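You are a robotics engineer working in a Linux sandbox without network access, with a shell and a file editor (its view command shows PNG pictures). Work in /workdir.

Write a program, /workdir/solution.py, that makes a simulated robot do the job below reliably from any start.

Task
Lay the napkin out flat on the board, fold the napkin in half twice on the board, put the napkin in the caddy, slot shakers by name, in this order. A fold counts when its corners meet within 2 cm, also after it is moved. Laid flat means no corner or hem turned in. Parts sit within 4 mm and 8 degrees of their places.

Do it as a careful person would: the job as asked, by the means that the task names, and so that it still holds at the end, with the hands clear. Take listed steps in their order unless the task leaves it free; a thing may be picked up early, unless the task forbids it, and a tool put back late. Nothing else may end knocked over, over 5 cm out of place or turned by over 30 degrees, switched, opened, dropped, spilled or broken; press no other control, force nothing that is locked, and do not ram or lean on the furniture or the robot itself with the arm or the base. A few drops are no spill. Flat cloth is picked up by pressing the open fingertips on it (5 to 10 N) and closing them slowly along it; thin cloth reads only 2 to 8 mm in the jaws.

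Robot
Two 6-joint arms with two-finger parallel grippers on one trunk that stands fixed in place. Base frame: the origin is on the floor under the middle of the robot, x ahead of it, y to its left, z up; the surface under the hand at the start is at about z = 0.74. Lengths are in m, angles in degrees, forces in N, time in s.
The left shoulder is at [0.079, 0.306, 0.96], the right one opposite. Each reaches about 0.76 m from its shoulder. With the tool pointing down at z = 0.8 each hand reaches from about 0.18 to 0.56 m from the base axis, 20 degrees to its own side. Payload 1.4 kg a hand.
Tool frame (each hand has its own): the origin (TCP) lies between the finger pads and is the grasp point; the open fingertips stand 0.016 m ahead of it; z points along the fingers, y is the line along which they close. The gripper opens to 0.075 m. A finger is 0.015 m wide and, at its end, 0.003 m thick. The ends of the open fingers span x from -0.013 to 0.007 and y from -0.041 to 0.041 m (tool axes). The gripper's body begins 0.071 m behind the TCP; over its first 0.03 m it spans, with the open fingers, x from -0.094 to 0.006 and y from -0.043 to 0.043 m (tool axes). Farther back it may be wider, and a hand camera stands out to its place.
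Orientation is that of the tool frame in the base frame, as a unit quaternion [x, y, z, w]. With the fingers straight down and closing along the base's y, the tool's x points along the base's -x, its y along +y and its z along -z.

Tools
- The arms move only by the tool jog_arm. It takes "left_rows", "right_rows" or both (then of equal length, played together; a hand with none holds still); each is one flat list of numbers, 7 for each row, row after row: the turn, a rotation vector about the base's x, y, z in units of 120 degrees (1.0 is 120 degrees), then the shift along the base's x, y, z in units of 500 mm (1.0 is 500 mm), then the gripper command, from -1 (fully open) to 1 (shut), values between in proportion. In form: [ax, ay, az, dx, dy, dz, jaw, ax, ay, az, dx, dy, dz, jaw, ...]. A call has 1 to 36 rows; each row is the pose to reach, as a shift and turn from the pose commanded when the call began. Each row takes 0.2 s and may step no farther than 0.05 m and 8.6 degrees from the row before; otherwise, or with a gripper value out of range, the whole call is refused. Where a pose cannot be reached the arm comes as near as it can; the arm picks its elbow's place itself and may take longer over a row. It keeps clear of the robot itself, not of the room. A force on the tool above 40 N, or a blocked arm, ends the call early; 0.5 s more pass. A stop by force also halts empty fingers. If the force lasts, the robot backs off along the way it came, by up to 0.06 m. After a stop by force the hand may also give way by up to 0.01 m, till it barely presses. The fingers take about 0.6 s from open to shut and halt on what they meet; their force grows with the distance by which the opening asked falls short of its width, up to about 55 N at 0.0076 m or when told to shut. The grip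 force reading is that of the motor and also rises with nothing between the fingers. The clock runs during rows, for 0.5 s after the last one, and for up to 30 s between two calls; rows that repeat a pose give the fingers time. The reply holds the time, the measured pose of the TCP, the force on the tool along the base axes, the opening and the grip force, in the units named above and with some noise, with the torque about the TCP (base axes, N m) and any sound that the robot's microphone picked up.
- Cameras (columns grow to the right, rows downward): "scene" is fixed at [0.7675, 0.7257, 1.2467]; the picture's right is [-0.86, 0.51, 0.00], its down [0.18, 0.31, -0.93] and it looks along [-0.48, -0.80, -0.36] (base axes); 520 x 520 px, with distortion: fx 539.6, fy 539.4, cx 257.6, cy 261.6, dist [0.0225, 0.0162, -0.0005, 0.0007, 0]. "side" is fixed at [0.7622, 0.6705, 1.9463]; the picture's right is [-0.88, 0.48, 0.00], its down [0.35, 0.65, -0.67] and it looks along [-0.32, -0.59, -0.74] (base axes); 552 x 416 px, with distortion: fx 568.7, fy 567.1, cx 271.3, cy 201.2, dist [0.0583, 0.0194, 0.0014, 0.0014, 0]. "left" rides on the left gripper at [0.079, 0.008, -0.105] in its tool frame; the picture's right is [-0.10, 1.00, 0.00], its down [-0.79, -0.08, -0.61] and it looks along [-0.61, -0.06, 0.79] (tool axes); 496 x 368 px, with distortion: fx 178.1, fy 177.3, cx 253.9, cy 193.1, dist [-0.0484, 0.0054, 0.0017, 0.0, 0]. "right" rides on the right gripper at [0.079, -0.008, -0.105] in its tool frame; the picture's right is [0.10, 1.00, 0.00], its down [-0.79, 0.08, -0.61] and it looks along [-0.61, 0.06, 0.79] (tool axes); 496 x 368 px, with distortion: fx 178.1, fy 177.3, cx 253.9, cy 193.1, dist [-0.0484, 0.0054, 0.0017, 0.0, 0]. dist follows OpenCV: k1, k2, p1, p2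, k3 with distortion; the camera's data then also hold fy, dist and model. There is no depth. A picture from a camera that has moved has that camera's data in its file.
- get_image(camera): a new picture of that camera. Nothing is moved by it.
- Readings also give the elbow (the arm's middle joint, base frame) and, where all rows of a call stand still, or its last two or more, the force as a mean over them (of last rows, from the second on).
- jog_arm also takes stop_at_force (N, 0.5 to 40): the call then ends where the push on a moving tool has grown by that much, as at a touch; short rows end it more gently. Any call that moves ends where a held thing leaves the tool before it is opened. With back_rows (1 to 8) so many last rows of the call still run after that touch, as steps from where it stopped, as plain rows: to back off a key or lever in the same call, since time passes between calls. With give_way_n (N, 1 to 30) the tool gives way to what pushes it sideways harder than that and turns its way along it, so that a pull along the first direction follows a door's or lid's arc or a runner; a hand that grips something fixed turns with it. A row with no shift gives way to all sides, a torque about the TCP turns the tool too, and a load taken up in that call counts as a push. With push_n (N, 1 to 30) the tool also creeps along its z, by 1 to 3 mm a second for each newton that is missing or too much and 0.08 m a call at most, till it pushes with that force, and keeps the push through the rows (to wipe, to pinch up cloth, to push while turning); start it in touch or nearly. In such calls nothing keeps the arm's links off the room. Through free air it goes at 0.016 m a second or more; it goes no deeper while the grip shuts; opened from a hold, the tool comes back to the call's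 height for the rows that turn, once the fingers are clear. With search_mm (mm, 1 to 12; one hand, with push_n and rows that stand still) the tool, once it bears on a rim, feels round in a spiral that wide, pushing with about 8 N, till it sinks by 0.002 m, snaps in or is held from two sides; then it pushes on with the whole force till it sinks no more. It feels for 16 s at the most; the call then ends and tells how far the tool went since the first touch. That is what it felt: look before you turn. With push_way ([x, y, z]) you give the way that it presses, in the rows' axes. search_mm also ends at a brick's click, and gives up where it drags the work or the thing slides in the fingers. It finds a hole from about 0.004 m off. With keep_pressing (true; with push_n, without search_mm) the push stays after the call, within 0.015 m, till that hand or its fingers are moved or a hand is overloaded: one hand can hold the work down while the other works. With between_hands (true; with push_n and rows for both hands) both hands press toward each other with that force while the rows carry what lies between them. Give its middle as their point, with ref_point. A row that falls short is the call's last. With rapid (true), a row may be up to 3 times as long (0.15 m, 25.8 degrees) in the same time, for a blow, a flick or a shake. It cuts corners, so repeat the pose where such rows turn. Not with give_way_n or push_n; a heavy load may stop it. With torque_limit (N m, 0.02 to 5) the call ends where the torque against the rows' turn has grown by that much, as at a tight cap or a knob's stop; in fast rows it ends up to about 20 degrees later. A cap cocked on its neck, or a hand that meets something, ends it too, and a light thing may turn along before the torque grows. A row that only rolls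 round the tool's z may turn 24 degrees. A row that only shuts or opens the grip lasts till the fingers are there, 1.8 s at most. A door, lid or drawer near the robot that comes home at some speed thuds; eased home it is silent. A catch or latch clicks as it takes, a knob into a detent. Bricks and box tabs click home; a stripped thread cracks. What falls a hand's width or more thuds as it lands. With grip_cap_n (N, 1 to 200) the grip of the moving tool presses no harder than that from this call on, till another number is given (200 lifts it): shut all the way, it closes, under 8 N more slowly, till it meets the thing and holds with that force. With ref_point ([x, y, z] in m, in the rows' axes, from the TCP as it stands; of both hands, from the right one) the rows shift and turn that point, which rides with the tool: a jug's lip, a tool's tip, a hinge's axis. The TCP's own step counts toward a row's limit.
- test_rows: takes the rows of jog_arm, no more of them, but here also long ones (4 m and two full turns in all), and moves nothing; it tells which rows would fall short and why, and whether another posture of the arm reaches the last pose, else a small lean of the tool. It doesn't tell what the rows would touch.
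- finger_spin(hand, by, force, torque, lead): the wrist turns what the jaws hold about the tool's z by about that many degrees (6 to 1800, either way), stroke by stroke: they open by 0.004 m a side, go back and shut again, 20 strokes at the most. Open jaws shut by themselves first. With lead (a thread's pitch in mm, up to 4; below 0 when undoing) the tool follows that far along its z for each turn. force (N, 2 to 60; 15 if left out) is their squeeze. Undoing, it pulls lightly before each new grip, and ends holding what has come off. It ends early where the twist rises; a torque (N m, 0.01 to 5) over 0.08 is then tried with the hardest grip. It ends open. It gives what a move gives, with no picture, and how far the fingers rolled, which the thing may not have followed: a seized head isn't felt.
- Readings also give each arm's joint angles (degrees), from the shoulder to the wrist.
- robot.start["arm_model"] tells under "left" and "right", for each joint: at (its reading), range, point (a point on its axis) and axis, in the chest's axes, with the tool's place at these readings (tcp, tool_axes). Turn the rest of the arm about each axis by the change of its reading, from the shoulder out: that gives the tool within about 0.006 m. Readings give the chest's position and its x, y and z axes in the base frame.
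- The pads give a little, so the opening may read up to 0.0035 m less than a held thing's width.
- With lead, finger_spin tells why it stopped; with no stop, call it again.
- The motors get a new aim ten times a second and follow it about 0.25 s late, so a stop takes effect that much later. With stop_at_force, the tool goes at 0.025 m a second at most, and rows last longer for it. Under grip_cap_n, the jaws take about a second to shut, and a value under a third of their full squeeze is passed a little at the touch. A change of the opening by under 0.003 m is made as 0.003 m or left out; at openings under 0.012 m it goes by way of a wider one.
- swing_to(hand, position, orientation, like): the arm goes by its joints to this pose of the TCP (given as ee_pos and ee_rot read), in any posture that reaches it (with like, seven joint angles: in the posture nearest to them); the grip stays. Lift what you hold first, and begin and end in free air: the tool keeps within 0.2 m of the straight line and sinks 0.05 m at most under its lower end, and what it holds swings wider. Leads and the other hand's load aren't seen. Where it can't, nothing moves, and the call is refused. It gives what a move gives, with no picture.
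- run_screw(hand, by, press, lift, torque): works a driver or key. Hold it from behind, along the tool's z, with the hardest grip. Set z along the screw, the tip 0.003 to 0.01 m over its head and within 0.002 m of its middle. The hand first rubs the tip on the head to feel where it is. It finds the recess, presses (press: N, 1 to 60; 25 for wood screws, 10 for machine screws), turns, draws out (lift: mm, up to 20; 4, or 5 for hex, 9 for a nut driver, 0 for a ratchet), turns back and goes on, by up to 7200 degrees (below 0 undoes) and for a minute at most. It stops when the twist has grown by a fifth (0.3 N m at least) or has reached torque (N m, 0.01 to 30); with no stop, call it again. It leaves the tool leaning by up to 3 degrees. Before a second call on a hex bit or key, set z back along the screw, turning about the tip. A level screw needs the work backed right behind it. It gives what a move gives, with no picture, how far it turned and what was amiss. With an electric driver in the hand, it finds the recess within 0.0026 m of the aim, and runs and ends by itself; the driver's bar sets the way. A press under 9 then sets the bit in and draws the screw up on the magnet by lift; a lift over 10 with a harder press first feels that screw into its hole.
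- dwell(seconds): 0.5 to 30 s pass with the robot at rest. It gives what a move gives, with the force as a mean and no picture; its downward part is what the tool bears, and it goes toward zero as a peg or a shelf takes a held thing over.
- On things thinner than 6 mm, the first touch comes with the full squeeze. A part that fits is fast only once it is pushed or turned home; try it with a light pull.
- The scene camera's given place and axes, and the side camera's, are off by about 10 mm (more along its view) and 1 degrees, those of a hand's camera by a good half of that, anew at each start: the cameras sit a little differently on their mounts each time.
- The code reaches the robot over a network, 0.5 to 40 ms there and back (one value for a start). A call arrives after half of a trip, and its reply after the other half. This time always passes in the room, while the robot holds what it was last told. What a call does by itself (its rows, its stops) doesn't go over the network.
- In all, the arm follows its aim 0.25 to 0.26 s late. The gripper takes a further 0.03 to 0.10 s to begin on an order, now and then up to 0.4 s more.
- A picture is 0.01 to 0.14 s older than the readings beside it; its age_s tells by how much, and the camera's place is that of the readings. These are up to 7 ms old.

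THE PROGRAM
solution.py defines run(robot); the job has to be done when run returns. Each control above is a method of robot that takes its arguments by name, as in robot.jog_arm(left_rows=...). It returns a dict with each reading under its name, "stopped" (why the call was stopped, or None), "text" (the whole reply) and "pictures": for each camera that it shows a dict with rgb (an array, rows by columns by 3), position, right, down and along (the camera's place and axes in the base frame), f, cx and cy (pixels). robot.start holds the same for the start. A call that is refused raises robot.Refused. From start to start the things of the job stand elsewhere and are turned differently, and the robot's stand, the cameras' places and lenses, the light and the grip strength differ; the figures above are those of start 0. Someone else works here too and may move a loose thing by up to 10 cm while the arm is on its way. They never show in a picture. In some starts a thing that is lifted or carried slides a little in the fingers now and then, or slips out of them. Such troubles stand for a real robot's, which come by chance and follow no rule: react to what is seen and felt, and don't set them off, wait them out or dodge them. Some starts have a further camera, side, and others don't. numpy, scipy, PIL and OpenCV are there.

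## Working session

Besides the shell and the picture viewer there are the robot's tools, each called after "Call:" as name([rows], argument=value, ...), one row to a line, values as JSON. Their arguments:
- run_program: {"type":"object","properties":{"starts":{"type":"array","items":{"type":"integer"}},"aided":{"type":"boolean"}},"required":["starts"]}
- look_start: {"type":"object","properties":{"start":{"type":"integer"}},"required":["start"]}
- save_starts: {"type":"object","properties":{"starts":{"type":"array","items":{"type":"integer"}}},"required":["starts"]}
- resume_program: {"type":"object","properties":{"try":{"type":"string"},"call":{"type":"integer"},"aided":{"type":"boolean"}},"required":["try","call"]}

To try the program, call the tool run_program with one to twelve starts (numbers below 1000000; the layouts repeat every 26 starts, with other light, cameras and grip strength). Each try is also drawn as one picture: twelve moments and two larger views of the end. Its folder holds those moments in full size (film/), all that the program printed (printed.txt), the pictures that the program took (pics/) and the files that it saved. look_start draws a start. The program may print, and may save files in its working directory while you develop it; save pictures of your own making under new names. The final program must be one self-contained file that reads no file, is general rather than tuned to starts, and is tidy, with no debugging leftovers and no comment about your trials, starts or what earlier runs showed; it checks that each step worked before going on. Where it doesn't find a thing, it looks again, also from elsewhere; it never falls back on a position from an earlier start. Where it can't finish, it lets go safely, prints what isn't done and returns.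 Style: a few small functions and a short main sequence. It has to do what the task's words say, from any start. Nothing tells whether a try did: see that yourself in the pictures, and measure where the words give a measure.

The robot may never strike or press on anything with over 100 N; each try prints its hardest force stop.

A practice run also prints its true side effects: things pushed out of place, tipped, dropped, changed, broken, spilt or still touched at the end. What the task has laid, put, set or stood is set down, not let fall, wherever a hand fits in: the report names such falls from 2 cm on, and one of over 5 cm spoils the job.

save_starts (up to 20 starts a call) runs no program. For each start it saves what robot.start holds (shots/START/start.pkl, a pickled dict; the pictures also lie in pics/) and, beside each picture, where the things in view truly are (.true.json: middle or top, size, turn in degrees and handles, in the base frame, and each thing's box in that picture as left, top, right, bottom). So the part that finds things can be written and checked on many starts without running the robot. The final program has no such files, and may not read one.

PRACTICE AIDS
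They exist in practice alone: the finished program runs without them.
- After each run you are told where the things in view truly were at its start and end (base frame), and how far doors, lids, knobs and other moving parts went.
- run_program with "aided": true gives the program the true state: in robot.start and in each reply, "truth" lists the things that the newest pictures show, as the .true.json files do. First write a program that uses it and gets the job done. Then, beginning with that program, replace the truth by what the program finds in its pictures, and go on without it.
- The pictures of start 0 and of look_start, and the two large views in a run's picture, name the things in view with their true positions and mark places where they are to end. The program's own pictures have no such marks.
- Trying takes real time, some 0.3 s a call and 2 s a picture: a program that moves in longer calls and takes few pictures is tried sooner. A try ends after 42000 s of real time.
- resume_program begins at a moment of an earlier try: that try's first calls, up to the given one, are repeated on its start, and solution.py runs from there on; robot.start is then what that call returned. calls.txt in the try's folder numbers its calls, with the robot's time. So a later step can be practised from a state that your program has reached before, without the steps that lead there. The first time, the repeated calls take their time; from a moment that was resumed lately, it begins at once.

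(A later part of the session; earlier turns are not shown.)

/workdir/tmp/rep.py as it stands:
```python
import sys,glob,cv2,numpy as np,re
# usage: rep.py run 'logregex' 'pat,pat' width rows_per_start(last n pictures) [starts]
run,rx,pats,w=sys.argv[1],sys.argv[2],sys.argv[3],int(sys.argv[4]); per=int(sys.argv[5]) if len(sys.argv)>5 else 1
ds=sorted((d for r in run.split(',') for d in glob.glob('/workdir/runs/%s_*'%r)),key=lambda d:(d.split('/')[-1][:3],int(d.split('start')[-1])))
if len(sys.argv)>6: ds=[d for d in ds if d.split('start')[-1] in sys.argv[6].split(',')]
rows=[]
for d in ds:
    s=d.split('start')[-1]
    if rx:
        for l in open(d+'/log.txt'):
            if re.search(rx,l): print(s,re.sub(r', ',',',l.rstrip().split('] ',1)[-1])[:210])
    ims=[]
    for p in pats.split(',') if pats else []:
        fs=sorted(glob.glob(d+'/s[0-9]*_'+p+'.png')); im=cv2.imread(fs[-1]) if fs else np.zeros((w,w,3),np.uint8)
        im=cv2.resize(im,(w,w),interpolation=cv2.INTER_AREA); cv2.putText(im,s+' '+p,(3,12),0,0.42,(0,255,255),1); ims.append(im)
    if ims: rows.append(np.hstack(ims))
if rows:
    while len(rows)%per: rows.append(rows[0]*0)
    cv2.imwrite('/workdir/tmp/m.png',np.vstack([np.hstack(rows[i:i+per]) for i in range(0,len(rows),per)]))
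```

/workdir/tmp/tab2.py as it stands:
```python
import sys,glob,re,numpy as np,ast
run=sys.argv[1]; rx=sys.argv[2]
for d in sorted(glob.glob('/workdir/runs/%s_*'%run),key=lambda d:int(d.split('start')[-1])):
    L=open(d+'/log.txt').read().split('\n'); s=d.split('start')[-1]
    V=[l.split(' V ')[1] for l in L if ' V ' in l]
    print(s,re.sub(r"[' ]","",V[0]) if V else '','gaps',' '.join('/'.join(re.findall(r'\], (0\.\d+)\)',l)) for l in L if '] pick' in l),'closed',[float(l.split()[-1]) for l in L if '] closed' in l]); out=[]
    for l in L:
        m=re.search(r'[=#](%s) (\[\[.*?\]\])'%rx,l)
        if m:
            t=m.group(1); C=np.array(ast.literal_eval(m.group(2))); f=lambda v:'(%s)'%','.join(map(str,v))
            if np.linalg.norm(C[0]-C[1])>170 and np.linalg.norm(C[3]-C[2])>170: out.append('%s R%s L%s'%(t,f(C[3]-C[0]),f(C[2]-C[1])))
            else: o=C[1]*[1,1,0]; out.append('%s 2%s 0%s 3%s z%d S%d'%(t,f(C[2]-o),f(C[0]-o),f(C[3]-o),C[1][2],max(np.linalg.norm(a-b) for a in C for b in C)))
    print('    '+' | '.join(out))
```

Call:
run_program(starts=[2966,2992,3018,2327,2353,2379,2300,2326,2352,2191,2217,2243], aided=true)

```text
start 2966: the program ran to its end; ended at 189 s after 143 calls; force stops 0; side effects: none; picture: runs/112_start2966/film.png
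truly, at the start (base frame, m): napkin middle [0.481, 0.127, 0.775], its own corners [[0.637, 0.095, 0.763], [0.554, 0.27, 0.763], [0.365, 0.101, 0.765], [0.424, -0.023, 0.763]], 45% lying open; board top [0.515, 0.082, 0.762], turned -90.0 degrees; caddy top [0.453, -0.27, 0.746], turned -90.0 degrees; cheese shaker middle [0.625, 0.342, 0.788], turned 95.0 degrees; chili shaker middle [0.319, 0.401, 0.778], turned -155.0 degrees; basil shaker middle [0.598, 0.429, 0.788], turned 10.0 degrees; garlic shaker middle [0.419, 0.372, 0.788], turned -5.0 degrees; fennel shaker middle [0.486, 0.45, 0.788], turned 114.0 degrees; board middle [0.515, 0.082, 0.751], turned -90.0 degrees; shaker stand middle [0.518, 0.405, 0.753], turned -88.0 degrees; caddy middle [0.489, -0.27, 0.755], turned -90.0 degrees
truly, at the end (base frame, m): napkin middle [0.504, 0.123, 0.765], its own corners [[0.312, 0.166, 0.759], [0.614, 0.242, 0.763], [0.661, 0.181, 0.763], [0.377, 0.171, 0.771]], 52% lying open; board top [0.515, 0.082, 0.762], turned -90.0 degrees; caddy top [0.453, -0.27, 0.746], turned -90.0 degrees; cheese shaker middle [0.625, 0.342, 0.788], turned 95.0 degrees; chili shaker middle [0.319, 0.401, 0.778], turned -155.0 degrees; basil shaker middle [0.598, 0.429, 0.788], turned 10.0 degrees; garlic shaker middle [0.419, 0.372, 0.788], turned -5.0 degrees; fennel shaker middle [0.486, 0.45, 0.788], turned 114.0 degrees; board middle [0.515, 0.082, 0.751], turned -90.0 degrees; shaker stand middle [0.518, 0.405, 0.753], turned -88.0 degrees; caddy middle [0.489, -0.27, 0.755], turned -90.0 degrees

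start 2992: the program ran to its end; ended at 194 s after 148 calls; force stops 0; side effects: none; picture: runs/112_start2992/film.png
truly, at the start (base frame, m): napkin middle [0.481, 0.127, 0.775], its own corners [[0.637, 0.095, 0.763], [0.554, 0.27, 0.763], [0.365, 0.101, 0.765], [0.424, -0.023, 0.763]], 45% lying open; board top [0.515, 0.082, 0.762], turned -90.0 degrees; caddy top [0.453, -0.27, 0.746], turned -90.0 degrees; cheese shaker middle [0.625, 0.342, 0.788], turned 95.0 degrees; chili shaker middle [0.319, 0.401, 0.778], turned -155.0 degrees; basil shaker middle [0.598, 0.429, 0.788], turned 10.0 degrees; garlic shaker middle [0.419, 0.372, 0.788], turned -5.0 degrees; fennel shaker middle [0.486, 0.45, 0.788], turned 114.0 degrees; board middle [0.515, 0.082, 0.751], turned -90.0 degrees; caddy middle [0.489, -0.27, 0.755], turned -90.0 degrees; shaker stand middle [0.518, 0.405, 0.753], turned -88.0 degrees
truly, at the end (base frame, m): napkin middle [0.508, 0.119, 0.765], its own corners [[0.333, 0.144, 0.763], [0.622, 0.237, 0.763], [0.615, 0.233, 0.77], [0.351, 0.159, 0.764]], 49% lying open; board top [0.515, 0.082, 0.762], turned -90.0 degrees; caddy top [0.453, -0.27, 0.746], turned -90.0 degrees; cheese shaker middle [0.625, 0.342, 0.788], turned 95.0 degrees; chili shaker middle [0.319, 0.401, 0.778], turned -155.0 degrees; basil shaker middle [0.598, 0.429, 0.788], turned 10.0 degrees; garlic shaker middle [0.419, 0.372, 0.788], turned -5.0 degrees; fennel shaker middle [0.486, 0.45, 0.788], turned 114.0 degrees; board middle [0.515, 0.082, 0.751], turned -90.0 degrees; shaker stand middle [0.518, 0.405, 0.753], turned -88.0 degrees; caddy middle [0.489, -0.27, 0.755], turned -90.0 degrees

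start 3018: the program ran to its end; ended at 210 s after 162 calls; force stops 0; side effects: none; picture: runs/112_start3018/film.png
truly, at the start (base frame, m): napkin middle [0.481, 0.127, 0.775], its own corners [[0.637, 0.094, 0.763], [0.554, 0.27, 0.763], [0.365, 0.101, 0.765], [0.424, -0.023, 0.763]], 45% lying open; board top [0.515, 0.082, 0.762], turned -90.0 degrees; caddy top [0.453, -0.27, 0.746], turned -90.0 degrees; cheese shaker middle [0.625, 0.341, 0.788], turned 95.0 degrees; chili shaker middle [0.319, 0.401, 0.778], turned -155.0 degrees; basil shaker middle [0.598, 0.429, 0.788], turned 10.0 degrees; garlic shaker middle [0.419, 0.372, 0.788], turned -5.0 degrees; fennel shaker middle [0.486, 0.45, 0.788], turned 114.0 degrees; board middle [0.515, 0.082, 0.751], turned -90.0 degrees; shaker stand middle [0.518, 0.405, 0.753], turned -88.0 degrees; caddy middle [0.489, -0.27, 0.755], turned -90.0 degrees
truly, at the end (base frame, m): napkin middle [0.506, 0.12, 0.765], its own corners [[0.333, 0.108, 0.763], [0.606, 0.245, 0.763], [0.597, 0.248, 0.764], [0.339, 0.139, 0.768]], 50% lying open; board top [0.515, 0.082, 0.762], turned -90.0 degrees; caddy top [0.453, -0.27, 0.746], turned -90.0 degrees; cheese shaker middle [0.625, 0.341, 0.788], turned 95.0 degrees; chili shaker middle [0.319, 0.401, 0.778], turned -155.0 degrees; basil shaker middle [0.598, 0.429, 0.788], turned 10.0 degrees; garlic shaker middle [0.419, 0.372, 0.788], turned -5.0 degrees; fennel shaker middle [0.486, 0.45, 0.788], turned 114.0 degrees; board middle [0.515, 0.082, 0.751], turned -90.0 degrees; shaker stand middle [0.518, 0.405, 0.753], turned -88.0 degrees; caddy middle [0.489, -0.27, 0.755], turned -90.0 degrees

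start 2327: the program ran to its end; ended at 360 s after 279 calls; force stops 0; side effects: none; picture: runs/112_start2327/film.png
truly, at the start (base frame, m): napkin middle [0.485, -0.249, 0.775], its own corners [[0.631, -0.287, 0.775], [0.559, -0.107, 0.763], [0.364, -0.266, 0.763], [0.414, -0.396, 0.763]], 45% lying open; board top [0.44, -0.26, 0.762], turned -90.0 degrees; caddy top [0.403, -0.62, 0.746], turned -90.0 degrees; cheese shaker middle [0.613, 0.032, 0.778], turned -3.0 degrees; chili shaker middle [0.294, 0.038, 0.788], turned -175.0 degrees; basil shaker middle [0.501, 0.108, 0.788], turned -110.0 degrees; garlic shaker middle [0.396, 0.016, 0.788], turned -109.0 degrees; fennel shaker middle [0.419, 0.124, 0.788], turned -2.0 degrees; board middle [0.44, -0.26, 0.751], turned -90.0 degrees; shaker stand middle [0.421, 0.095, 0.753], turned -81.0 degrees; caddy middle [0.439, -0.62, 0.755], turned -90.0 degrees
truly, at the end (base frame, m): napkin middle [0.41, -0.611, 0.755], its own corners [[0.402, -0.528, 0.749], [0.416, -0.501, 0.749], [0.442, -0.498, 0.759], [0.402, -0.546, 0.75]], 29% lying open; board top [0.44, -0.26, 0.762], turned -90.0 degrees; caddy top [0.403, -0.62, 0.746], turned -90.0 degrees; cheese shaker middle [0.613, 0.032, 0.778], turned -3.0 degrees; chili shaker middle [0.294, 0.038, 0.788], turned -175.0 degrees; basil shaker middle [0.501, 0.108, 0.788], turned -110.0 degrees; garlic shaker middle [0.396, 0.016, 0.788], turned -109.0 degrees; fennel shaker middle [0.419, 0.124, 0.788], turned -2.0 degrees; caddy middle [0.439, -0.62, 0.755], turned -90.0 degrees; board middle [0.44, -0.26, 0.751], turned -90.0 degrees

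start 2353: the program ran to its end; ended at 377 s after 279 calls; force stops 0; side effects: none; picture: runs/112_start2353/film.png
truly, at the start (base frame, m): napkin middle [0.485, -0.249, 0.775], its own corners [[0.631, -0.287, 0.775], [0.559, -0.107, 0.763], [0.364, -0.266, 0.763], [0.414, -0.396, 0.763]], 45% lying open; board top [0.44, -0.26, 0.762], turned -90.0 degrees; caddy top [0.403, -0.62, 0.746], turned -90.0 degrees; cheese shaker middle [0.613, 0.032, 0.778], turned -3.0 degrees; chili shaker middle [0.294, 0.038, 0.788], turned -175.0 degrees; basil shaker middle [0.501, 0.108, 0.788], turned -110.0 degrees; garlic shaker middle [0.396, 0.016, 0.788], turned -109.0 degrees; fennel shaker middle [0.419, 0.124, 0.788], turned -2.0 degrees; board middle [0.44, -0.26, 0.751], turned -90.0 degrees; shaker stand middle [0.421, 0.095, 0.753], turned -81.0 degrees; caddy middle [0.439, -0.62, 0.755], turned -90.0 degrees
truly, at the end (base frame, m): napkin middle [0.407, -0.628, 0.751], its own corners [[0.383, -0.516, 0.755], [0.405, -0.528, 0.747], [0.446, -0.533, 0.752], [0.394, -0.526, 0.747]], 27% lying open; board top [0.44, -0.26, 0.762], turned -90.0 degrees; caddy top [0.403, -0.62, 0.746], turned -90.0 degrees; cheese shaker middle [0.613, 0.032, 0.778], turned -3.0 degrees; chili shaker middle [0.294, 0.038, 0.788], turned -175.0 degrees; basil shaker middle [0.501, 0.108, 0.788], turned -110.0 degrees; garlic shaker middle [0.396, 0.016, 0.788], turned -109.0 degrees; fennel shaker middle [0.419, 0.124, 0.788], turned -2.0 degrees; caddy middle [0.439, -0.62, 0.755], turned -90.0 degrees; board middle [0.44, -0.26, 0.751], turned -90.0 degrees

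start 2379: the program ran to its end; ended at 441 s after 357 calls; force stops 0; side effects: napkin is still touched; picture: runs/112_start2379/film.png
truly, at the start (base frame, m): napkin middle [0.485, -0.249, 0.775], its own corners [[0.631, -0.287, 0.775], [0.559, -0.107, 0.763], [0.364, -0.266, 0.763], [0.414, -0.396, 0.763]], 45% lying open; board top [0.44, -0.26, 0.762], turned -90.0 degrees; caddy top [0.403, -0.62, 0.746], turned -90.0 degrees; cheese shaker middle [0.613, 0.032, 0.778], turned -3.0 degrees; chili shaker middle [0.294, 0.038, 0.788], turned -175.0 degrees; basil shaker middle [0.501, 0.108, 0.788], turned -110.0 degrees; garlic shaker middle [0.396, 0.016, 0.788], turned -109.0 degrees; fennel shaker middle [0.419, 0.124, 0.788], turned -2.0 degrees; board middle [0.44, -0.26, 0.751], turned -90.0 degrees; shaker stand middle [0.421, 0.095, 0.753], turned -81.0 degrees; caddy middle [0.439, -0.62, 0.755], turned -90.0 degrees
truly, at the end (base frame, m): napkin middle [0.415, -0.242, 0.764], its own corners [[0.585, -0.4, 0.763], [0.567, -0.079, 0.763], [0.249, -0.103, 0.763], [0.277, -0.394, 0.785]], 97% lying open; board top [0.44, -0.26, 0.762], turned -90.0 degrees; caddy top [0.403, -0.62, 0.746], turned -90.0 degrees; cheese shaker middle [0.613, 0.032, 0.778], turned -3.0 degrees; chili shaker middle [0.303, -0.041, 0.758], turned 87.0 degrees; basil shaker middle [0.501, 0.108, 0.788], turned -110.0 degrees; garlic shaker middle [0.396, 0.016, 0.788], turned -109.0 degrees; fennel shaker middle [0.419, 0.124, 0.788], turned -2.0 degrees; board middle [0.44, -0.26, 0.751], turned -90.0 degrees; shaker stand middle [0.421, 0.095, 0.753], turned -81.0 degrees; caddy middle [0.439, -0.62, 0.755], turned -90.0 degrees

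start 2300: the program ran to its end; ended at 388 s after 286 calls; force stops 0; side effects: none; picture: runs/112_start2300/film.png
truly, at the start (base frame, m): napkin middle [0.54, -0.223, 0.775], its own corners [[0.684, -0.269, 0.776], [0.621, -0.086, 0.763], [0.422, -0.236, 0.763], [0.463, -0.364, 0.763]], 44% lying open; board top [0.509, -0.205, 0.762], turned -90.0 degrees; caddy top [0.453, -0.57, 0.746], turned -90.0 degrees; cheese shaker middle [0.634, 0.085, 0.788], turned 60.0 degrees; chili shaker middle [0.331, 0.137, 0.778], turned -65.0 degrees; basil shaker middle [0.643, 0.159, 0.788], turned -4.0 degrees; garlic shaker middle [0.459, 0.07, 0.788], turned 27.0 degrees; fennel shaker middle [0.48, 0.173, 0.788], turned 136.0 degrees; board middle [0.509, -0.205, 0.751], turned -90.0 degrees; shaker stand middle [0.537, 0.142, 0.753], turned -86.0 degrees; caddy middle [0.489, -0.57, 0.755], turned -90.0 degrees
truly, at the end (base frame, m): napkin middle [0.423, -0.57, 0.751], its own corners [[0.415, -0.471, 0.749], [0.447, -0.464, 0.752], [0.456, -0.469, 0.751], [0.409, -0.473, 0.747]], 26% lying open; board top [0.509, -0.205, 0.762], turned -90.0 degrees; caddy top [0.453, -0.57, 0.746], turned -90.0 degrees; cheese shaker middle [0.634, 0.085, 0.788], turned 60.0 degrees; chili shaker middle [0.331, 0.137, 0.778], turned -65.0 degrees; basil shaker middle [0.643, 0.159, 0.788], turned -4.0 degrees; garlic shaker middle [0.459, 0.07, 0.788], turned 27.0 degrees; fennel shaker middle [0.48, 0.173, 0.788], turned 136.0 degrees; caddy middle [0.489, -0.57, 0.755], turned -90.0 degrees; board middle [0.509, -0.205, 0.751], turned -90.0 degrees

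start 2326: the program ran to its end; ended at 304 s after 236 calls; force stops 0; side effects: none; picture: runs/112_start2326/film.png
truly, at the start (base frame, m): napkin middle [0.54, -0.223, 0.775], its own corners [[0.684, -0.269, 0.776], [0.621, -0.086, 0.763], [0.422, -0.236, 0.763], [0.463, -0.364, 0.763]], 44% lying open; board top [0.509, -0.205, 0.762], turned -90.0 degrees; caddy top [0.453, -0.57, 0.746], turned -90.0 degrees; cheese shaker middle [0.634, 0.085, 0.788], turned 60.0 degrees; chili shaker middle [0.331, 0.137, 0.778], turned -65.0 degrees; basil shaker middle [0.643, 0.159, 0.788], turned -4.0 degrees; garlic shaker middle [0.459, 0.07, 0.788], turned 27.0 degrees; fennel shaker middle [0.48, 0.173, 0.788], turned 136.0 degrees; board middle [0.509, -0.205, 0.751], turned -90.0 degrees; caddy middle [0.489, -0.57, 0.755], turned -90.0 degrees; shaker stand middle [0.537, 0.142, 0.753], turned -86.0 degrees
truly, at the end (base frame, m): napkin middle [0.42, -0.569, 0.752], its own corners [[0.405, -0.462, 0.757], [0.388, -0.474, 0.748], [0.401, -0.465, 0.747], [0.429, -0.482, 0.767]], 25% lying open; board top [0.509, -0.205, 0.762], turned -90.0 degrees; caddy top [0.452, -0.57, 0.746], turned -90.0 degrees; cheese shaker middle [0.634, 0.085, 0.788], turned 60.0 degrees; chili shaker middle [0.331, 0.137, 0.778], turned -65.0 degrees; basil shaker middle [0.643, 0.159, 0.788], turned -4.0 degrees; garlic shaker middle [0.459, 0.07, 0.788], turned 27.0 degrees; fennel shaker middle [0.48, 0.173, 0.788], turned 136.0 degrees; caddy middle [0.489, -0.57, 0.755], turned -90.0 degrees; board middle [0.509, -0.205, 0.751], turned -90.0 degrees

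start 2352: the program ran to its end; ended at 333 s after 252 calls; force stops 0; side effects: none; picture: runs/112_start2352/film.png
truly, at the start (base frame, m): napkin middle [0.54, -0.223, 0.775], its own corners [[0.684, -0.269, 0.776], [0.621, -0.086, 0.763], [0.422, -0.236, 0.763], [0.463, -0.364, 0.763]], 44% lying open; board top [0.509, -0.205, 0.762], turned -90.0 degrees; caddy top [0.453, -0.57, 0.746], turned -90.0 degrees; cheese shaker middle [0.634, 0.085, 0.788], turned 60.0 degrees; chili shaker middle [0.331, 0.137, 0.778], turned -65.0 degrees; basil shaker middle [0.643, 0.159, 0.788], turned -4.0 degrees; garlic shaker middle [0.459, 0.07, 0.788], turned 27.0 degrees; fennel shaker middle [0.48, 0.173, 0.788], turned 136.0 degrees; board middle [0.509, -0.205, 0.751], turned -90.0 degrees; shaker stand middle [0.537, 0.142, 0.753], turned -86.0 degrees
truly, at the end (base frame, m): napkin middle [0.518, -0.111, 0.777], its own corners [[0.448, -0.077, 0.779], [0.49, -0.042, 0.764], [0.515, -0.044, 0.763], [0.46, -0.091, 0.777]], 18% lying open; board top [0.509, -0.205, 0.762], turned -90.0 degrees; caddy top [0.453, -0.57, 0.746], turned -90.0 degrees; cheese shaker middle [0.634, 0.085, 0.788], turned 60.0 degrees; chili shaker middle [0.331, 0.137, 0.778], turned -65.0 degrees; basil shaker middle [0.643, 0.159, 0.788], turned -4.0 degrees; garlic shaker middle [0.459, 0.07, 0.788], turned 27.0 degrees; fennel shaker middle [0.48, 0.173, 0.788], turned 136.0 degrees; board middle [0.509, -0.205, 0.751], turned -90.0 degrees; shaker stand middle [0.537, 0.142, 0.753], turned -86.0 degrees; caddy middle [0.489, -0.57, 0.755], turned -90.0 degrees

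start 2191: the program ran to its end; ended at 419 s after 316 calls; force stops 0; side effects: none; picture: runs/112_start2191/film.png
truly, at the start (base frame, m): napkin middle [0.411, 0.032, 0.775], its own corners [[0.547, -0.046, 0.777], [0.526, 0.146, 0.763], [0.293, 0.043, 0.763], [0.308, -0.086, 0.763]], 43% lying open; board top [0.409, -0.005, 0.762], turned -90.0 degrees; caddy top [0.353, -0.37, 0.746], turned -90.0 degrees; cheese shaker middle [0.482, 0.283, 0.788], turned 172.0 degrees; chili shaker middle [0.281, 0.364, 0.788], turned -1.0 degrees; basil shaker middle [0.501, 0.371, 0.788], turned 93.0 degrees; garlic shaker middle [0.351, 0.264, 0.788], turned 51.0 degrees; fennel shaker middle [0.422, 0.321, 0.788], turned 15.0 degrees; board middle [0.409, -0.005, 0.751], turned -90.0 degrees; shaker stand middle [0.411, 0.341, 0.753], turned -86.0 degrees; caddy middle [0.389, -0.37, 0.755], turned -90.0 degrees
truly, at the end (base frame, m): napkin middle [0.349, -0.363, 0.751], its own corners [[0.342, -0.258, 0.747], [0.385, -0.257, 0.749], [0.387, -0.276, 0.747], [0.378, -0.271, 0.75]], 26% lying open; board top [0.409, -0.005, 0.762], turned -90.0 degrees; caddy top [0.353, -0.37, 0.746], turned -90.0 degrees; cheese shaker middle [0.482, 0.283, 0.788], turned 172.0 degrees; chili shaker middle [0.281, 0.364, 0.788], turned -1.0 degrees; basil shaker middle [0.501, 0.371, 0.788], turned 93.0 degrees; garlic shaker middle [0.351, 0.264, 0.788], turned 51.0 degrees; fennel shaker middle [0.422, 0.321, 0.788], turned 15.0 degrees; caddy middle [0.389, -0.37, 0.755], turned -90.0 degrees; shaker stand middle [0.411, 0.341, 0.753], turned -86.0 degrees; board middle [0.409, -0.005, 0.751], turned -90.0 degrees

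start 2217: the program ran to its end; ended at 326 s after 248 calls; force stops 0; side effects: none; picture: runs/112_start2217/film.png
truly, at the start (base frame, m): napkin middle [0.411, 0.032, 0.775], its own corners [[0.547, -0.046, 0.777], [0.526, 0.146, 0.763], [0.293, 0.043, 0.763], [0.308, -0.086, 0.763]], 43% lying open; board top [0.409, -0.005, 0.762], turned -90.0 degrees; caddy top [0.353, -0.37, 0.746], turned -90.0 degrees; cheese shaker middle [0.482, 0.283, 0.788], turned 172.0 degrees; chili shaker middle [0.281, 0.364, 0.788], turned -1.0 degrees; basil shaker middle [0.501, 0.371, 0.788], turned 93.0 degrees; garlic shaker middle [0.351, 0.264, 0.788], turned 51.0 degrees; fennel shaker middle [0.422, 0.321, 0.788], turned 15.0 degrees; board middle [0.409, -0.005, 0.751], turned -90.0 degrees; shaker stand middle [0.411, 0.341, 0.753], turned -86.0 degrees; caddy middle [0.389, -0.37, 0.755], turned -90.0 degrees
truly, at the end (base frame, m): napkin middle [0.355, -0.363, 0.752], its own corners [[0.345, -0.259, 0.747], [0.362, -0.27, 0.747], [0.395, -0.264, 0.747], [0.34, -0.265, 0.763]], 26% lying open; board top [0.409, -0.005, 0.762], turned -90.0 degrees; caddy top [0.353, -0.37, 0.746], turned -90.0 degrees; cheese shaker middle [0.482, 0.283, 0.788], turned 172.0 degrees; chili shaker middle [0.281, 0.364, 0.788], turned -1.0 degrees; basil shaker middle [0.501, 0.371, 0.788], turned 93.0 degrees; garlic shaker middle [0.351, 0.264, 0.788], turned 51.0 degrees; fennel shaker middle [0.422, 0.321, 0.788], turned 15.0 degrees; caddy middle [0.389, -0.37, 0.755], turned -90.0 degrees; shaker stand middle [0.411, 0.341, 0.753], turned -86.0 degrees; board middle [0.409, -0.005, 0.751], turned -90.0 degrees

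start 2243: the program ran to its end; ended at 385 s after 293 calls; force stops 0; side effects: none; picture: runs/112_start2243/film.png
truly, at the start (base frame, m): napkin middle [0.411, 0.031, 0.775], its own corners [[0.547, -0.047, 0.777], [0.526, 0.146, 0.763], [0.293, 0.042, 0.763], [0.308, -0.086, 0.763]], 43% lying open; board top [0.409, -0.005, 0.762], turned -90.0 degrees; caddy top [0.353, -0.37, 0.746], turned -90.0 degrees; cheese shaker middle [0.482, 0.283, 0.788], turned 172.0 degrees; chili shaker middle [0.281, 0.364, 0.788], turned -1.0 degrees; basil shaker middle [0.501, 0.37, 0.788], turned 93.0 degrees; garlic shaker middle [0.351, 0.264, 0.788], turned 51.0 degrees; fennel shaker middle [0.422, 0.32, 0.788], turned 15.0 degrees; board middle [0.409, -0.005, 0.751], turned -90.0 degrees; shaker stand middle [0.411, 0.341, 0.753], turned -86.0 degrees; caddy middle [0.389, -0.37, 0.755], turned -90.0 degrees
truly, at the end (base frame, m): napkin middle [0.342, -0.365, 0.751], its own corners [[0.254, -0.302, 0.751], [0.27, -0.299, 0.747], [0.291, -0.276, 0.752], [0.261, -0.291, 0.747]], 27% lying open; board top [0.409, -0.005, 0.762], turned -90.0 degrees; caddy top [0.353, -0.37, 0.746], turned -90.0 degrees; cheese shaker middle [0.482, 0.283, 0.788], turned 172.0 degrees; chili shaker middle [0.281, 0.364, 0.788], turned -1.0 degrees; basil shaker middle [0.501, 0.37, 0.788], turned 93.0 degrees; garlic shaker middle [0.351, 0.264, 0.788], turned 51.0 degrees; fennel shaker middle [0.422, 0.32, 0.788], turned 15.0 degrees; caddy middle [0.389, -0.37, 0.755], turned -90.0 degrees; shaker stand middle [0.411, 0.341, 0.753], turned -86.0 degrees; board middle [0.409, -0.005, 0.751], turned -90.0 degrees
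```

```bash
cd /workdir; python3 tmp/tab2.py 112 'placed|strip|turned|heldE|low2|placed2|square|across|along|pat|fixed|heldC|carried|caddy'; for d in runs/112_*; do echo -n "${d#runs/112_start} "; grep -hE "LAND|HANG|slack|Error|Unfin|STOP" $d/log.txt | sed 's/^\[[^]]*\] //; s/, /,/g' | tr '\n' '|'; echo; done
```

```text
2191 {span:0.118,lands:2,unlean:1,irons:(pat,across),carry:line} gaps 0.0014/0.0017 0.0026 0.0023 0.002 closed []
    placed R(5,14,13) L(23,-23,8) | strip R(5,10,1) L(-2,-11,0) | turned R(17,29,2) L(-13,-9,0) | turned R(30,13,2) L(-13,-6,0) | turned R(32,9,2) L(-14,-5,0) | heldE R(14,-11,1) L(-13,-3,0) | low2 2(20,-7,1) 0(2,-1,15) 3(16,-14,17) z1 S26 | placed2 2(20,-7,1) 0(3,-3,22) 3(16,-16,20) z1 S29 | square 2(20,-7,1) 0(-8,-11,20) 3(10,-16,18) z1 S34 | pat 2(20,-7,1) 0(-17,-33,1) 3(5,-21,6) z1 S45 | across 2(21,-5,1) 0(-13,-38,1) 3(7,-17,5) z1 S47 | fixed 2(21,-5,1) 0(-13,-38,1) 3(7,-17,5) z1 S47 | heldC 2(20,-4,1) 0(-11,-39,1) 3(9,-13,3) z1 S46 | carried 2(2,-18,-15) 0(-43,0,-15) 3(-6,-13,-11) z-13 S48 | caddy 2(2,-19,-15) 0(-43,-1,-15) 3(-7,-14,-12) z-13 S48
2217 {span:0.108,lands:2,unlean:0,irons:(across,along),carry:diamond} gaps 0.0017/0.002 0.0026 0.002 0.002 closed []
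    placed R(0,16,25) L(24,-16,26) | strip R(10,9,17) L(-6,-13,12) | turned R(11,-2,14) L(-16,10,9) | turned R(10,-2,13) L(-14,17,8) | heldE R(23,4,18) L(-20,15,9) | low2 2(16,28,1) 0(-1,2,21) 3(23,3,39) z1 S46 | placed2 2(16,28,1) 0(-1,5,19) 3(23,6,37) z1 S43 | square 2(17,28,1) 0(-16,-9,2) 3(-3,-18,29) z1 S57 | across 2(13,31,1) 0(-15,-11,1) 3(-5,-21,22) z1 S58 | along 2(17,30,1) 0(-17,-11,1) 3(-12,-17,17) z1 S57 | fixed 2(17,30,1) 0(-17,-11,1) 3(-12,-17,17) z1 S57 | heldC 2(15,30,1) 0(-17,-10,1) 3(-13,-15,16) z1 S55 | carried 2(33,6,-15) 0(-17,12,-15) 3(-22,5,2) z-15 S57 | caddy 2(33,6,-15) 0(-17,11,-15) 3(-22,5,1) z-15 S57
2243 {span:0.128,lands:1,unlean:0,irons:(along,across),carry:side} gaps 0.0016/0.0018 0.0022 0.0021 0.0025 closed []
    placed R(3,7,11) L(15,-19,8) | strip R(2,5,1) L(-9,-14,5) | turned R(10,24,1) L(-18,0,5) | turned R(18,20,0) L(-18,2,5) | turned R(21,17,0) L(-17,3,5) | heldE R(4,-2,-3) L(-15,4,4) | low2 2(18,20,7) 0(7,5,23) 3(11,2,20) z1 S27 | placed2 2(18,20,7) 0(7,5,19) 3(10,3,16) z1 S27 | square 2(18,22,5) 0(-8,-13,5) 3(-2,-8,6) z1 S43 | along 2(18,22,5) 0(-9,-13,6) 3(-3,-7,4) z1 S44 | across 2(18,22,5) 0(-9,-13,6) 3(-3,-7,4) z1 S44 | fixed 2(18,22,5) 0(-9,-13,6) 3(-3,-7,4) z1 S44 | heldC 2(17,21,6) 0(-11,-12,6) 3(-6,-2,3) z1 S43 | carried 2(21,23,-10) 0(-16,-4,-10) 3(-9,8,-14) z-15 S45 | caddy 2(21,23,-10) 0(-16,-3,-11) 3(-9,8,-15) z-15 S45
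2300 {span:0.128,lands:2,unlean:0,irons:(along,across),carry:line} gaps 0.0015/0.0022 0.0022 0.0025 0.0025 closed []
    placed R(2,7,15) L(23,-19,12) | strip R(2,7,1) L(-5,-5,0) | turned R(11,2,0) L(-7,5,-1) | heldE R(6,-8,-4) L(-9,7,-1) | low2 2(13,0,6) 0(8,-4,20) 3(13,-14,17) z8 S21 | placed2 2(13,0,6) 0(7,-2,12) 3(11,-12,9) z7 S16 | square 2(12,2,6) 0(-5,-7,4) 3(-2,-17,5) z6 S23 | along 2(12,2,5) 0(-6,-9,4) 3(-6,-16,3) z4 S25 | across 2(12,2,5) 0(-34,-28,3) 3(-34,-38,2) z5 S61 | fixed 2(12,2,5) 0(-34,-28,3) 3(-34,-38,2) z5 S61 | heldC 2(11,1,5) 0(-24,-21,2) 3(-27,-30,1) z5 S49 | carried 2(9,-5,-11) 0(-32,-7,-13) 3(-37,-8,-15) z-10 S46 | caddy 2(9,-5,-11) 0(-32,-7,-13) 3(-39,-9,-15) z-10 S48
2326 {span:0.118,lands:1,unlean:1,irons:(pat,across),carry:diamond} gaps 0.0017/0.0022 0.0024 0.0024 0.0074 closed []
    placed R(4,8,12) L(21,-15,24) | strip R(4,7,1) L(-5,0,2) | turned R(10,1,0) L(-1,5,2) | heldE R(22,-21,8) L(-10,9,1) | low2 2(8,13,1) 0(16,21,15) 3(30,-1,32) z2 S42 | placed2 2(8,13,1) 0(12,20,14) 3(24,-6,26) z1 S35 | square 2(8,13,1) 0(6,18,12) 3(26,4,28) z2 S36 | pat 2(7,13,1) 0(9,23,6) 3(42,16,15) z2 S46 | across 2(12,12,1) 0(13,19,6) 3(48,9,14) z1 S50 | fixed 2(11,12,1) 0(12,19,6) 3(47,9,14) z1 S49 | heldC 2(9,13,1) 0(9,18,6) 3(39,14,20) z2 S45 | carried 2(13,10,-15) 0(15,11,-3) 3(38,-7,7) z-14 S43 | caddy 2(13,8,-15) 0(17,11,-5) 3(41,-9,5) z-14 S46
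2327 {span:0.108,lands:1,unlean:0,irons:(pat,across),carry:line} gaps 0.0018/0.0018 0.0028 0.0024 0.0024 closed []
    placed R(1,13,13) L(18,-24,11) | strip R(-1,10,0) L(-7,-6,0) | turned R(10,4,1) L(-7,3,-1) | heldE R(17,-6,10) L(-6,3,-5) | low2 2(21,12,8) 0(1,0,13) 3(18,-7,23) z1 S29 | placed2 2(21,12,8) 0(1,0,10) 3(18,-8,20) z1 S27 | square 2(21,12,8) 0(-1,-1,1) 3(6,-13,17) z1 S30 | pat 2(22,12,8) 0(-2,-2,1) 3(6,-13,18) z1 S31 | across 2(18,16,7) 0(-4,-3,1) 3(4,-13,16) z1 S33 | fixed 2(18,16,7) 0(-4,-3,1) 3(4,-13,16) z1 S33 | heldC 2(20,13,7) 0(-2,-1,1) 3(5,-10,11) z1 S27 | carried 2(26,3,-3) 0(-14,-29,-13) 3(-14,-48,-11) z-13 S65 | caddy 2(26,3,-3) 0(-14,-27,-13) 3(-14,-45,-12) z-13 S63
2352 {span:0.108,lands:2,unlean:1,irons:(across,along),carry:side} gaps 0.0016/0.0021 0.0033 0.0022 closed []
    placed R(5,13,13) L(21,-22,27) | strip R(2,9,1) L(-9,-5,2) | turned R(9,1,1) L(-7,6,1) | turned R(10,-1,1) L(-7,7,1) | heldE R(11,-15,1) L(-6,7,1) | low2 2(26,-2,1) 0(-34,-30,21) 3(-21,-42,25) z2 S69 | placed2 2(26,-2,1) 0(-38,-31,15) 3(-24,-43,18) z2 S71 | square 2(25,-2,1) 0(-42,-34,17) 3(-30,-48,15) z2 S75
2353 {span:0.128,lands:2,unlean:1,irons:(across,along),carry:diamond} gaps 0.0017/0.0018 0.0031 0.0021 0.0029 closed []
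    placed R(-4,8,7) L(24,-19,15) | strip R(-3,7,0) L(-5,-12,0) | turned R(8,5,1) L(-12,4,0) | heldE R(5,-7,-7) L(-17,9,-1) | low2 2(28,33,6) 0(5,12,37) 3(12,5,30) z1 S43 | placed2 2(28,33,6) 0(-1,9,28) 3(7,5,23) z1 S43 | square 2(29,33,6) 0(-18,-8,11) 3(-2,-7,6) z1 S62 | across 2(22,38,6) 0(-18,-11,12) 3(-1,-9,2) z1 S63 | along 2(22,33,5) 0(-19,-12,12) 3(-2,-12,2) z1 S61 | fixed 2(23,33,5) 0(-19,-12,12) 3(-2,-12,2) z1 S61 | heldC 2(22,35,5) 0(-20,-11,12) 3(-2,-11,1) z1 S62 | carried 2(41,-5,-10) 0(-22,12,-8) 3(-11,2,-15) z-15 S65 | caddy 2(41,-5,-10) 0(-22,12,-7) 3(-11,2,-15) z-15 S65
2379 {span:0.118,lands:2,unlean:0,irons:(along,across),carry:side} gaps 0.0/0.0021 0.0/0.0023 0.0/0.0021 0.0/0.0021 0.0/0.0016 closed []
    
2966 {span:0.118,lands:2,unlean:0,irons:(across,along),carry:line} gaps 0.0017/0.002 closed []
    placed R(34,68,28) L(96,23,10) | strip R(20,56,14) L(81,38,0) | turned R(59,30,15) L(62,-46,0) | turned R(66,8,12) L(49,-60,0) | turned R(65,5,12) L(47,-61,0)
2992 {span:0.108,lands:2,unlean:1,irons:(along,across),carry:diamond} gaps 0.0019/0.0017 closed []
    placed R(3,10,18) L(16,-21,9) | strip R(3,10,1) L(2,-9,6) | turned R(12,16,1) L(-6,-5,7) | turned R(16,14,1) L(-7,-4,7) | turned R(18,15,1) L(-7,-4,7)
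3018 {span:0.128,lands:1,unlean:1,irons:(pat,across),carry:side} gaps 0.0016/0.0018 closed []
    placed R(-6,11,17) L(19,-20,19) | strip R(-9,6,1) L(0,-9,1) | turned R(-7,14,1) L(-11,4,1) | turned R(-3,25,4) L(-9,8,1) | turned R(6,31,5) L(-9,3,1)
2191 slack1 10|LAND [23,-5,0] sep 100|HANG [15,-20,-5]|LAND [20,-7,0] sep 99|slack2 22|
2217 slack1 9|LAND [22,33,0] sep 91|HANG [9,20,4]|LAND [16,28,0] sep 91|slack2 20|
2243 slack1 6|LAND [19,20,6] sep 102|slack2 28|
2300 slack1 9|LAND [13,4,1] sep 115|HANG [2,-10,1]|LAND [13,0,-2] sep 114|slack2 17|
2326 slack1 10|LAND [8,13,-1] sep 98|slack2 23|
2327 slack1 9|LAND [21,12,8] sep 103|slack2 8|
2352 slack1 6|LAND [19,-8,-1] sep 96|HANG [6,8,1]|LAND [25,-3,-1] sep 95|slack2 16|
2353 slack1 8|LAND [32,38,5] sep 106|HANG [8,14,12]|LAND [27,32,5] sep 107|slack2 24|
2379     if s.t > CAP[0]: raise TimeoutError("cap")|TimeoutError: cap|
2966 slack1 8|    raise Unfinished("the doubled napkin cannot be turned")|<run_path>.Unfinished: the doubled napkin cannot be turned|
2992 slack1 7|    raise Unfinished("the doubled napkin cannot be turned")|<run_path>.Unfinished: the doubled napkin cannot be turned|
3018 slack1 10|    raise Unfinished("the doubled napkin cannot be turned")|<run_path>.Unfinished: the doubled napkin cannot be turned|
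```

```bash
cd /workdir; for d in runs/112_*; do echo -n "${d#runs/112_start} "; grep -hE "swiv" $d/log.txt | sed 's/^\[[^]]*\] //; s/, /,/g; s/ F \[[^]]*\]//' | tr '\n' '|'; echo; done; python3 tmp/rep.py 112 '' 'strip,turn_strip,square,near1,near2,caddy' 170 2
```

```text
2191 swivel right 91 tilt 0|swiv 70 tq -4 rock [12,15,-12,5,0,1,-20,3]|swiv 58 tq 31 rock [0]|swiv 47 tq 37 rock [30,25,-8,-7,3]|swivel right 44 tilt 0|swiv 36 tq -4 rock [-6,-3]|swiv 19 tq 20 rock [19,2]|swivel left 15 tilt 0|swiv 11 tq 9 rock [-11,13,1]|
2217 swivel right 94 tilt 0|swiv 75 tq -3 rock [10,13,20,-42,-24,-13,13,-14,14,13,-27,-24,-3]|swiv 47 tq -4 rock [-3]|swiv 21 tq 21 rock [15,0]|swivel left 18 tilt 0|swiv 14 tq 1 rock [5,0]|
2243 swivel right 87 tilt 0|swiv 67 tq -2 rock [9,12,-12,-17,-5,19,14,-20,-3]|swiv 47 tq 30 rock [5]|swiv 41 tq 40 rock [27,13,-12,-5,-2]|swivel right 35 tilt 0|swiv 32 tq 20 rock [-18,0]|swiv 22 tq 12 rock [25,2]|swivel left 19 tilt 0|swiv 15 tq 16 rock [-18,4]|
2300 swivel right 87 tilt 0|swiv 67 tq 12 rock [14,-13,-10,-11,18,21,-13,-14,22,-17,-2]|swiv 40 tq -6 rock [16,-3]|swiv 13 tq 20 rock [2]|
2326 swivel right 90 tilt 0|swiv 67 tq 14 rock [12,-2,-6,-12,2,3,3,-25,-7,-6,17,15,-27,-21]|swiv 38 tq 6 rock [23,-2]|swiv 14 tq 28 rock [0]|
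2327 swivel right 92 tilt 0|swiv 68 tq 16 rock [8,-2,-8,7,5,-14,2,-25,7,3]|swiv 45 tq -19 rock [23,8,-14,-10,1]|swiv 16 tq 34 rock [-16,-3]|
2352 swivel right 88 tilt 0|swiv 74 tq 21 rock [4,12,-13,-18,13,21,-21,-20,6,0]|swiv 45 tq -17 rock [22,10,-11,-8,-5]|swiv 19 tq 14 rock [-18,18,3]|swivel right 15 tilt 4|swiv 14 tq 4 rock [-5]|
2353 swivel right 95 tilt 0|swiv 71 tq -3 rock [17,-19,-12,13,15,9,-18,-23,4]|swiv 41 tq 5 rock [4]|swiv 10 tq 32 rock [-4]|
2379 
2966 swivel left 82 tilt 4|swiv 72 tq -1 rock [10,13,-12,-1,-18,7,13,-10,-11,-10,-11]|swiv 46 tq 9 rock [6,0]|swiv 29 tq 25 rock [8,1]|swivel left 25 tilt 0|swiv 11 tq 13 rock [-1]|swivel left 7 tilt 0|swiv 8 tq 0 rock [-1]|
2992 swivel left 85 tilt 4|swiv 76 tq -16 rock [7,16,-34,-16,9,12,14,-5,0]|swiv 48 tq 7 rock [-22,6,1]|swiv 35 tq 30 rock [10,-8,2]|swivel left 30 tilt 4|swiv 20 tq 19 rock [-2]|swivel left 17 tilt 4|swiv 17 tq 22 rock [-7,-6,5]|
3018 swivel left 89 tilt 4|swiv 87 tq -25 rock [6,5,12,-1,-9,-7,0,0]|swiv 64 tq 13 rock [-28,-3]|swiv 46 tq 46 rock [14,-11,-12,6,1]|swivel left 42 tilt 4|swiv 38 tq 8 rock [-9,-9,-5,11,10,-5]|swiv 32 tq 32 rock [12,6,-1]|swivel left 28 tilt 4|swiv 25 tq 26 rock [10,-24,-23,-2]|
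```

View /workdir/tmp/m.png

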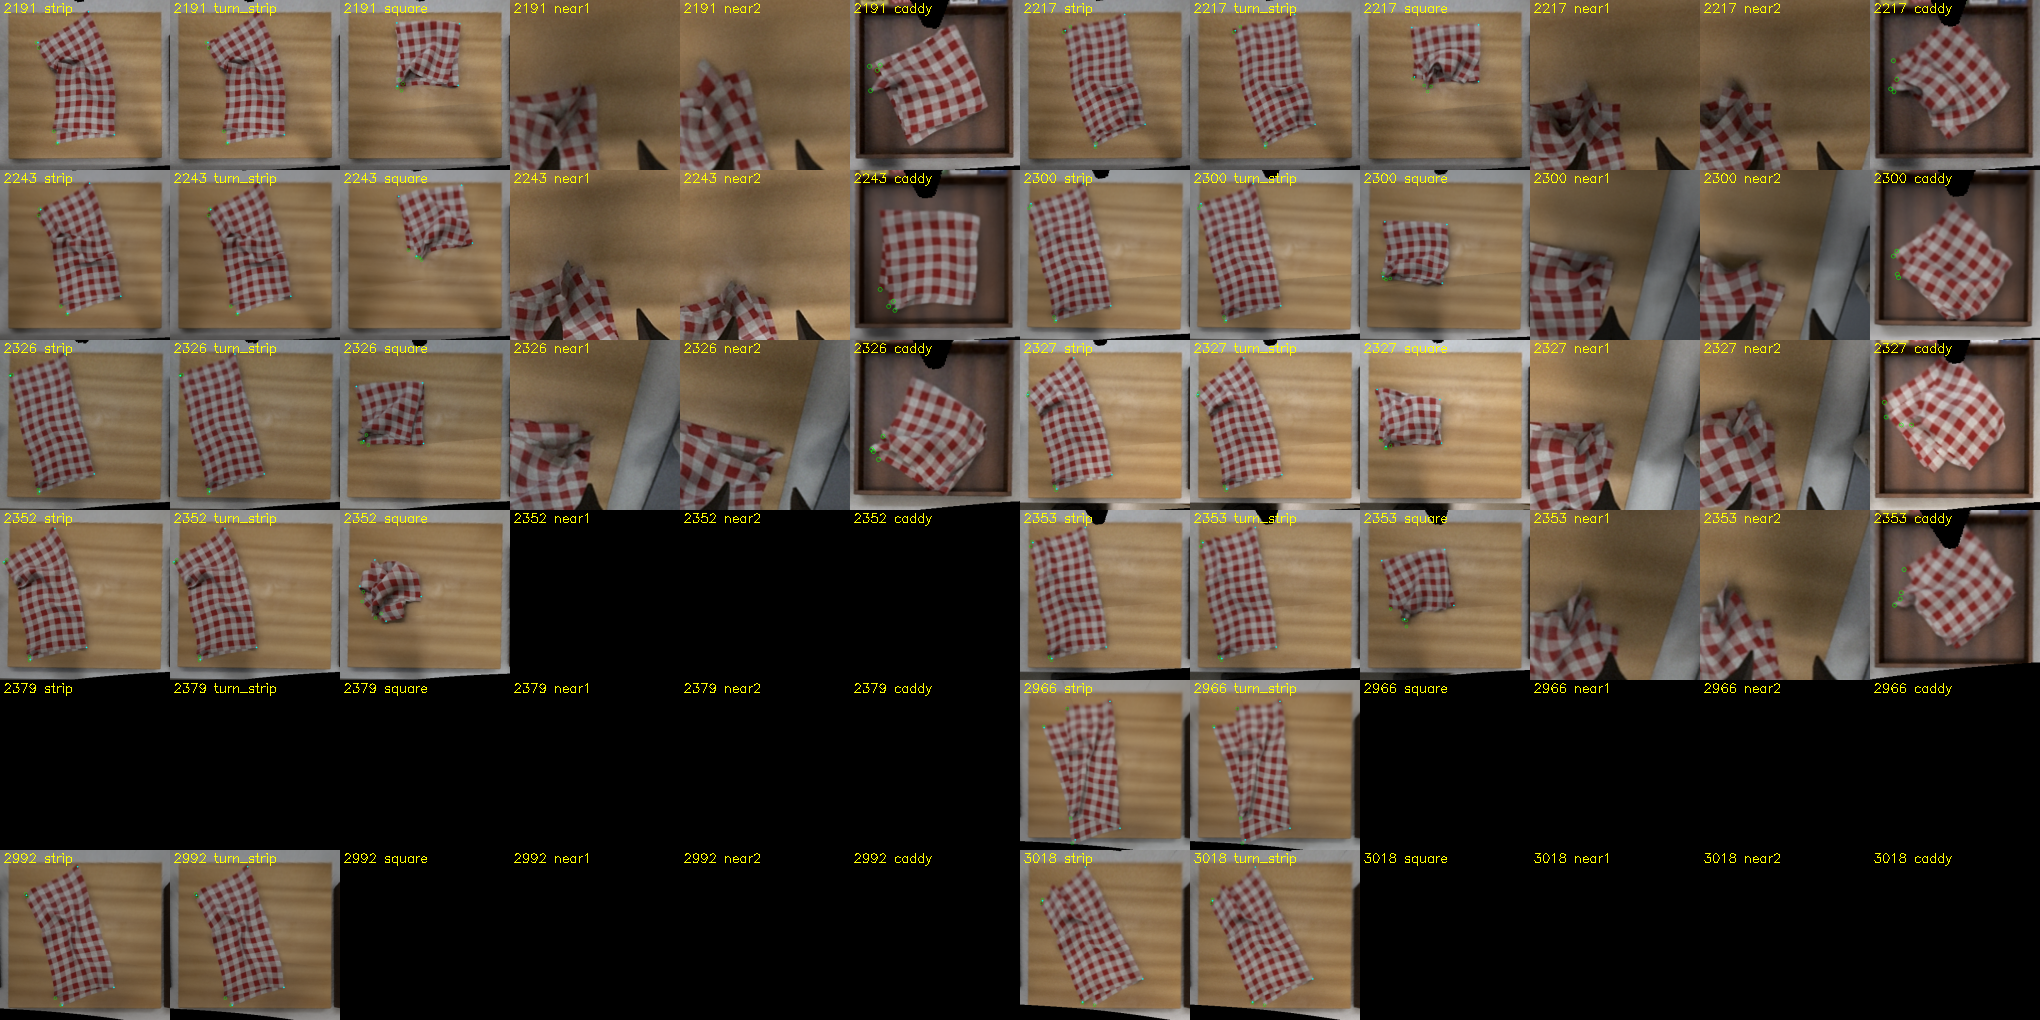

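```bash
cd /workdir; ls -t exp | tr '\n' ' '; echo; for f in exp/f*.py exp/g*.py exp/h1.py exp/q*.py exp/p[0-9].py exp/p1[0-6].py; do echo "$f: $(grep -oE '^def [a-z_0-9]+' $f | cut -c5- | tr '\n' ' ')"; done; ls *.md notes* 2>/dev/null; grep -h '"""' exp/*.py | sort | uniq -c | sort -rn | cut -c1-190 | head -60
```

```text
p19.py wrap.py p18.py p17.py p16.py p15.py p14.py p13.py p12.py q2.py p11.py p10.py f1.py p9.py p8.py p7.py p6.py p5.py p4.py h1.py p3.py g5.py g4.py g3.py g2.py g1.py f7.py f6.py f5.py f4.py base.py f3.py f2.py p2.py q1.py p1.py e21.py e20.py e19.py e18.py e17.py e16.py e15.py e14.py e13.py e11.py common.py cloth.py e12.py e10.py e9.py e8.py e7.py e6.py e4.py e5.py e3.py e2.py e1.py 
exp/f1.py: first_pinch fold1 
exp/f2.py: stroke experiment 
exp/f3.py: experiment 
exp/f4.py: experiment 
exp/f5.py: stroke2 experiment 
exp/f6.py: fold1 fold2 snap2 experiment 
exp/f7.py: experiment 
exp/g1.py: twist long_axis fold2 snap2 experiment 
exp/g2.py: glide experiment 
exp/g3.py: snap2 tips drape experiment 
exp/g4.py: trial experiment 
exp/g5.py: flip experiment 
exp/h1.py: pack experiment 
exp/q1.py: experiment 
exp/q2.py: experiment 
exp/p1.py: survey sight near_look pick_up pairs flatten fold1 fold2 stow experiment 
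exp/p2.py: experiment 
exp/p3.py: experiment 
exp/p4.py: experiment 
exp/p5.py: first_pinch fold1 fold2 both experiment 
exp/p6.py: first_pinch fold1 fold2 pat experiment 
exp/p7.py: fold_middle fold_flip experiment 
exp/p8.py: lay_over fold_a fold_b experiment 
exp/p9.py: flip experiment 
exp/p10.py: close_on ridge fold_middle flip experiment 
exp/p11.py: close_on ridge fold_middle experiment 
exp/p12.py: fold_again experiment 
exp/p13.py: fold_again experiment 
exp/p14.py: grip_on drape2 lay2 pick_up_f fold_again carry experiment 
exp/p15.py: grip_on drape2 lay2 pick_up_f fold_again carry open_corner tap gather experiment 
exp/p16.py: grip_on pick_up_f carry open_corner hands_at landing lay2 fold_again experiment 
      2     """s = 1: the right end goes onto the left one."""
      1     """goal: where the middle between the hands ends"""
      1     """corners relative to the board, in the order far-left, near-left, near-right, far-right of the flat napkin"""
      1     """Presses two fingertips on the cloth, turns it by angle and slides its middle to goal."""
      1         """u: how far along from the start to the end; t: how far the wrists have turned."""
```

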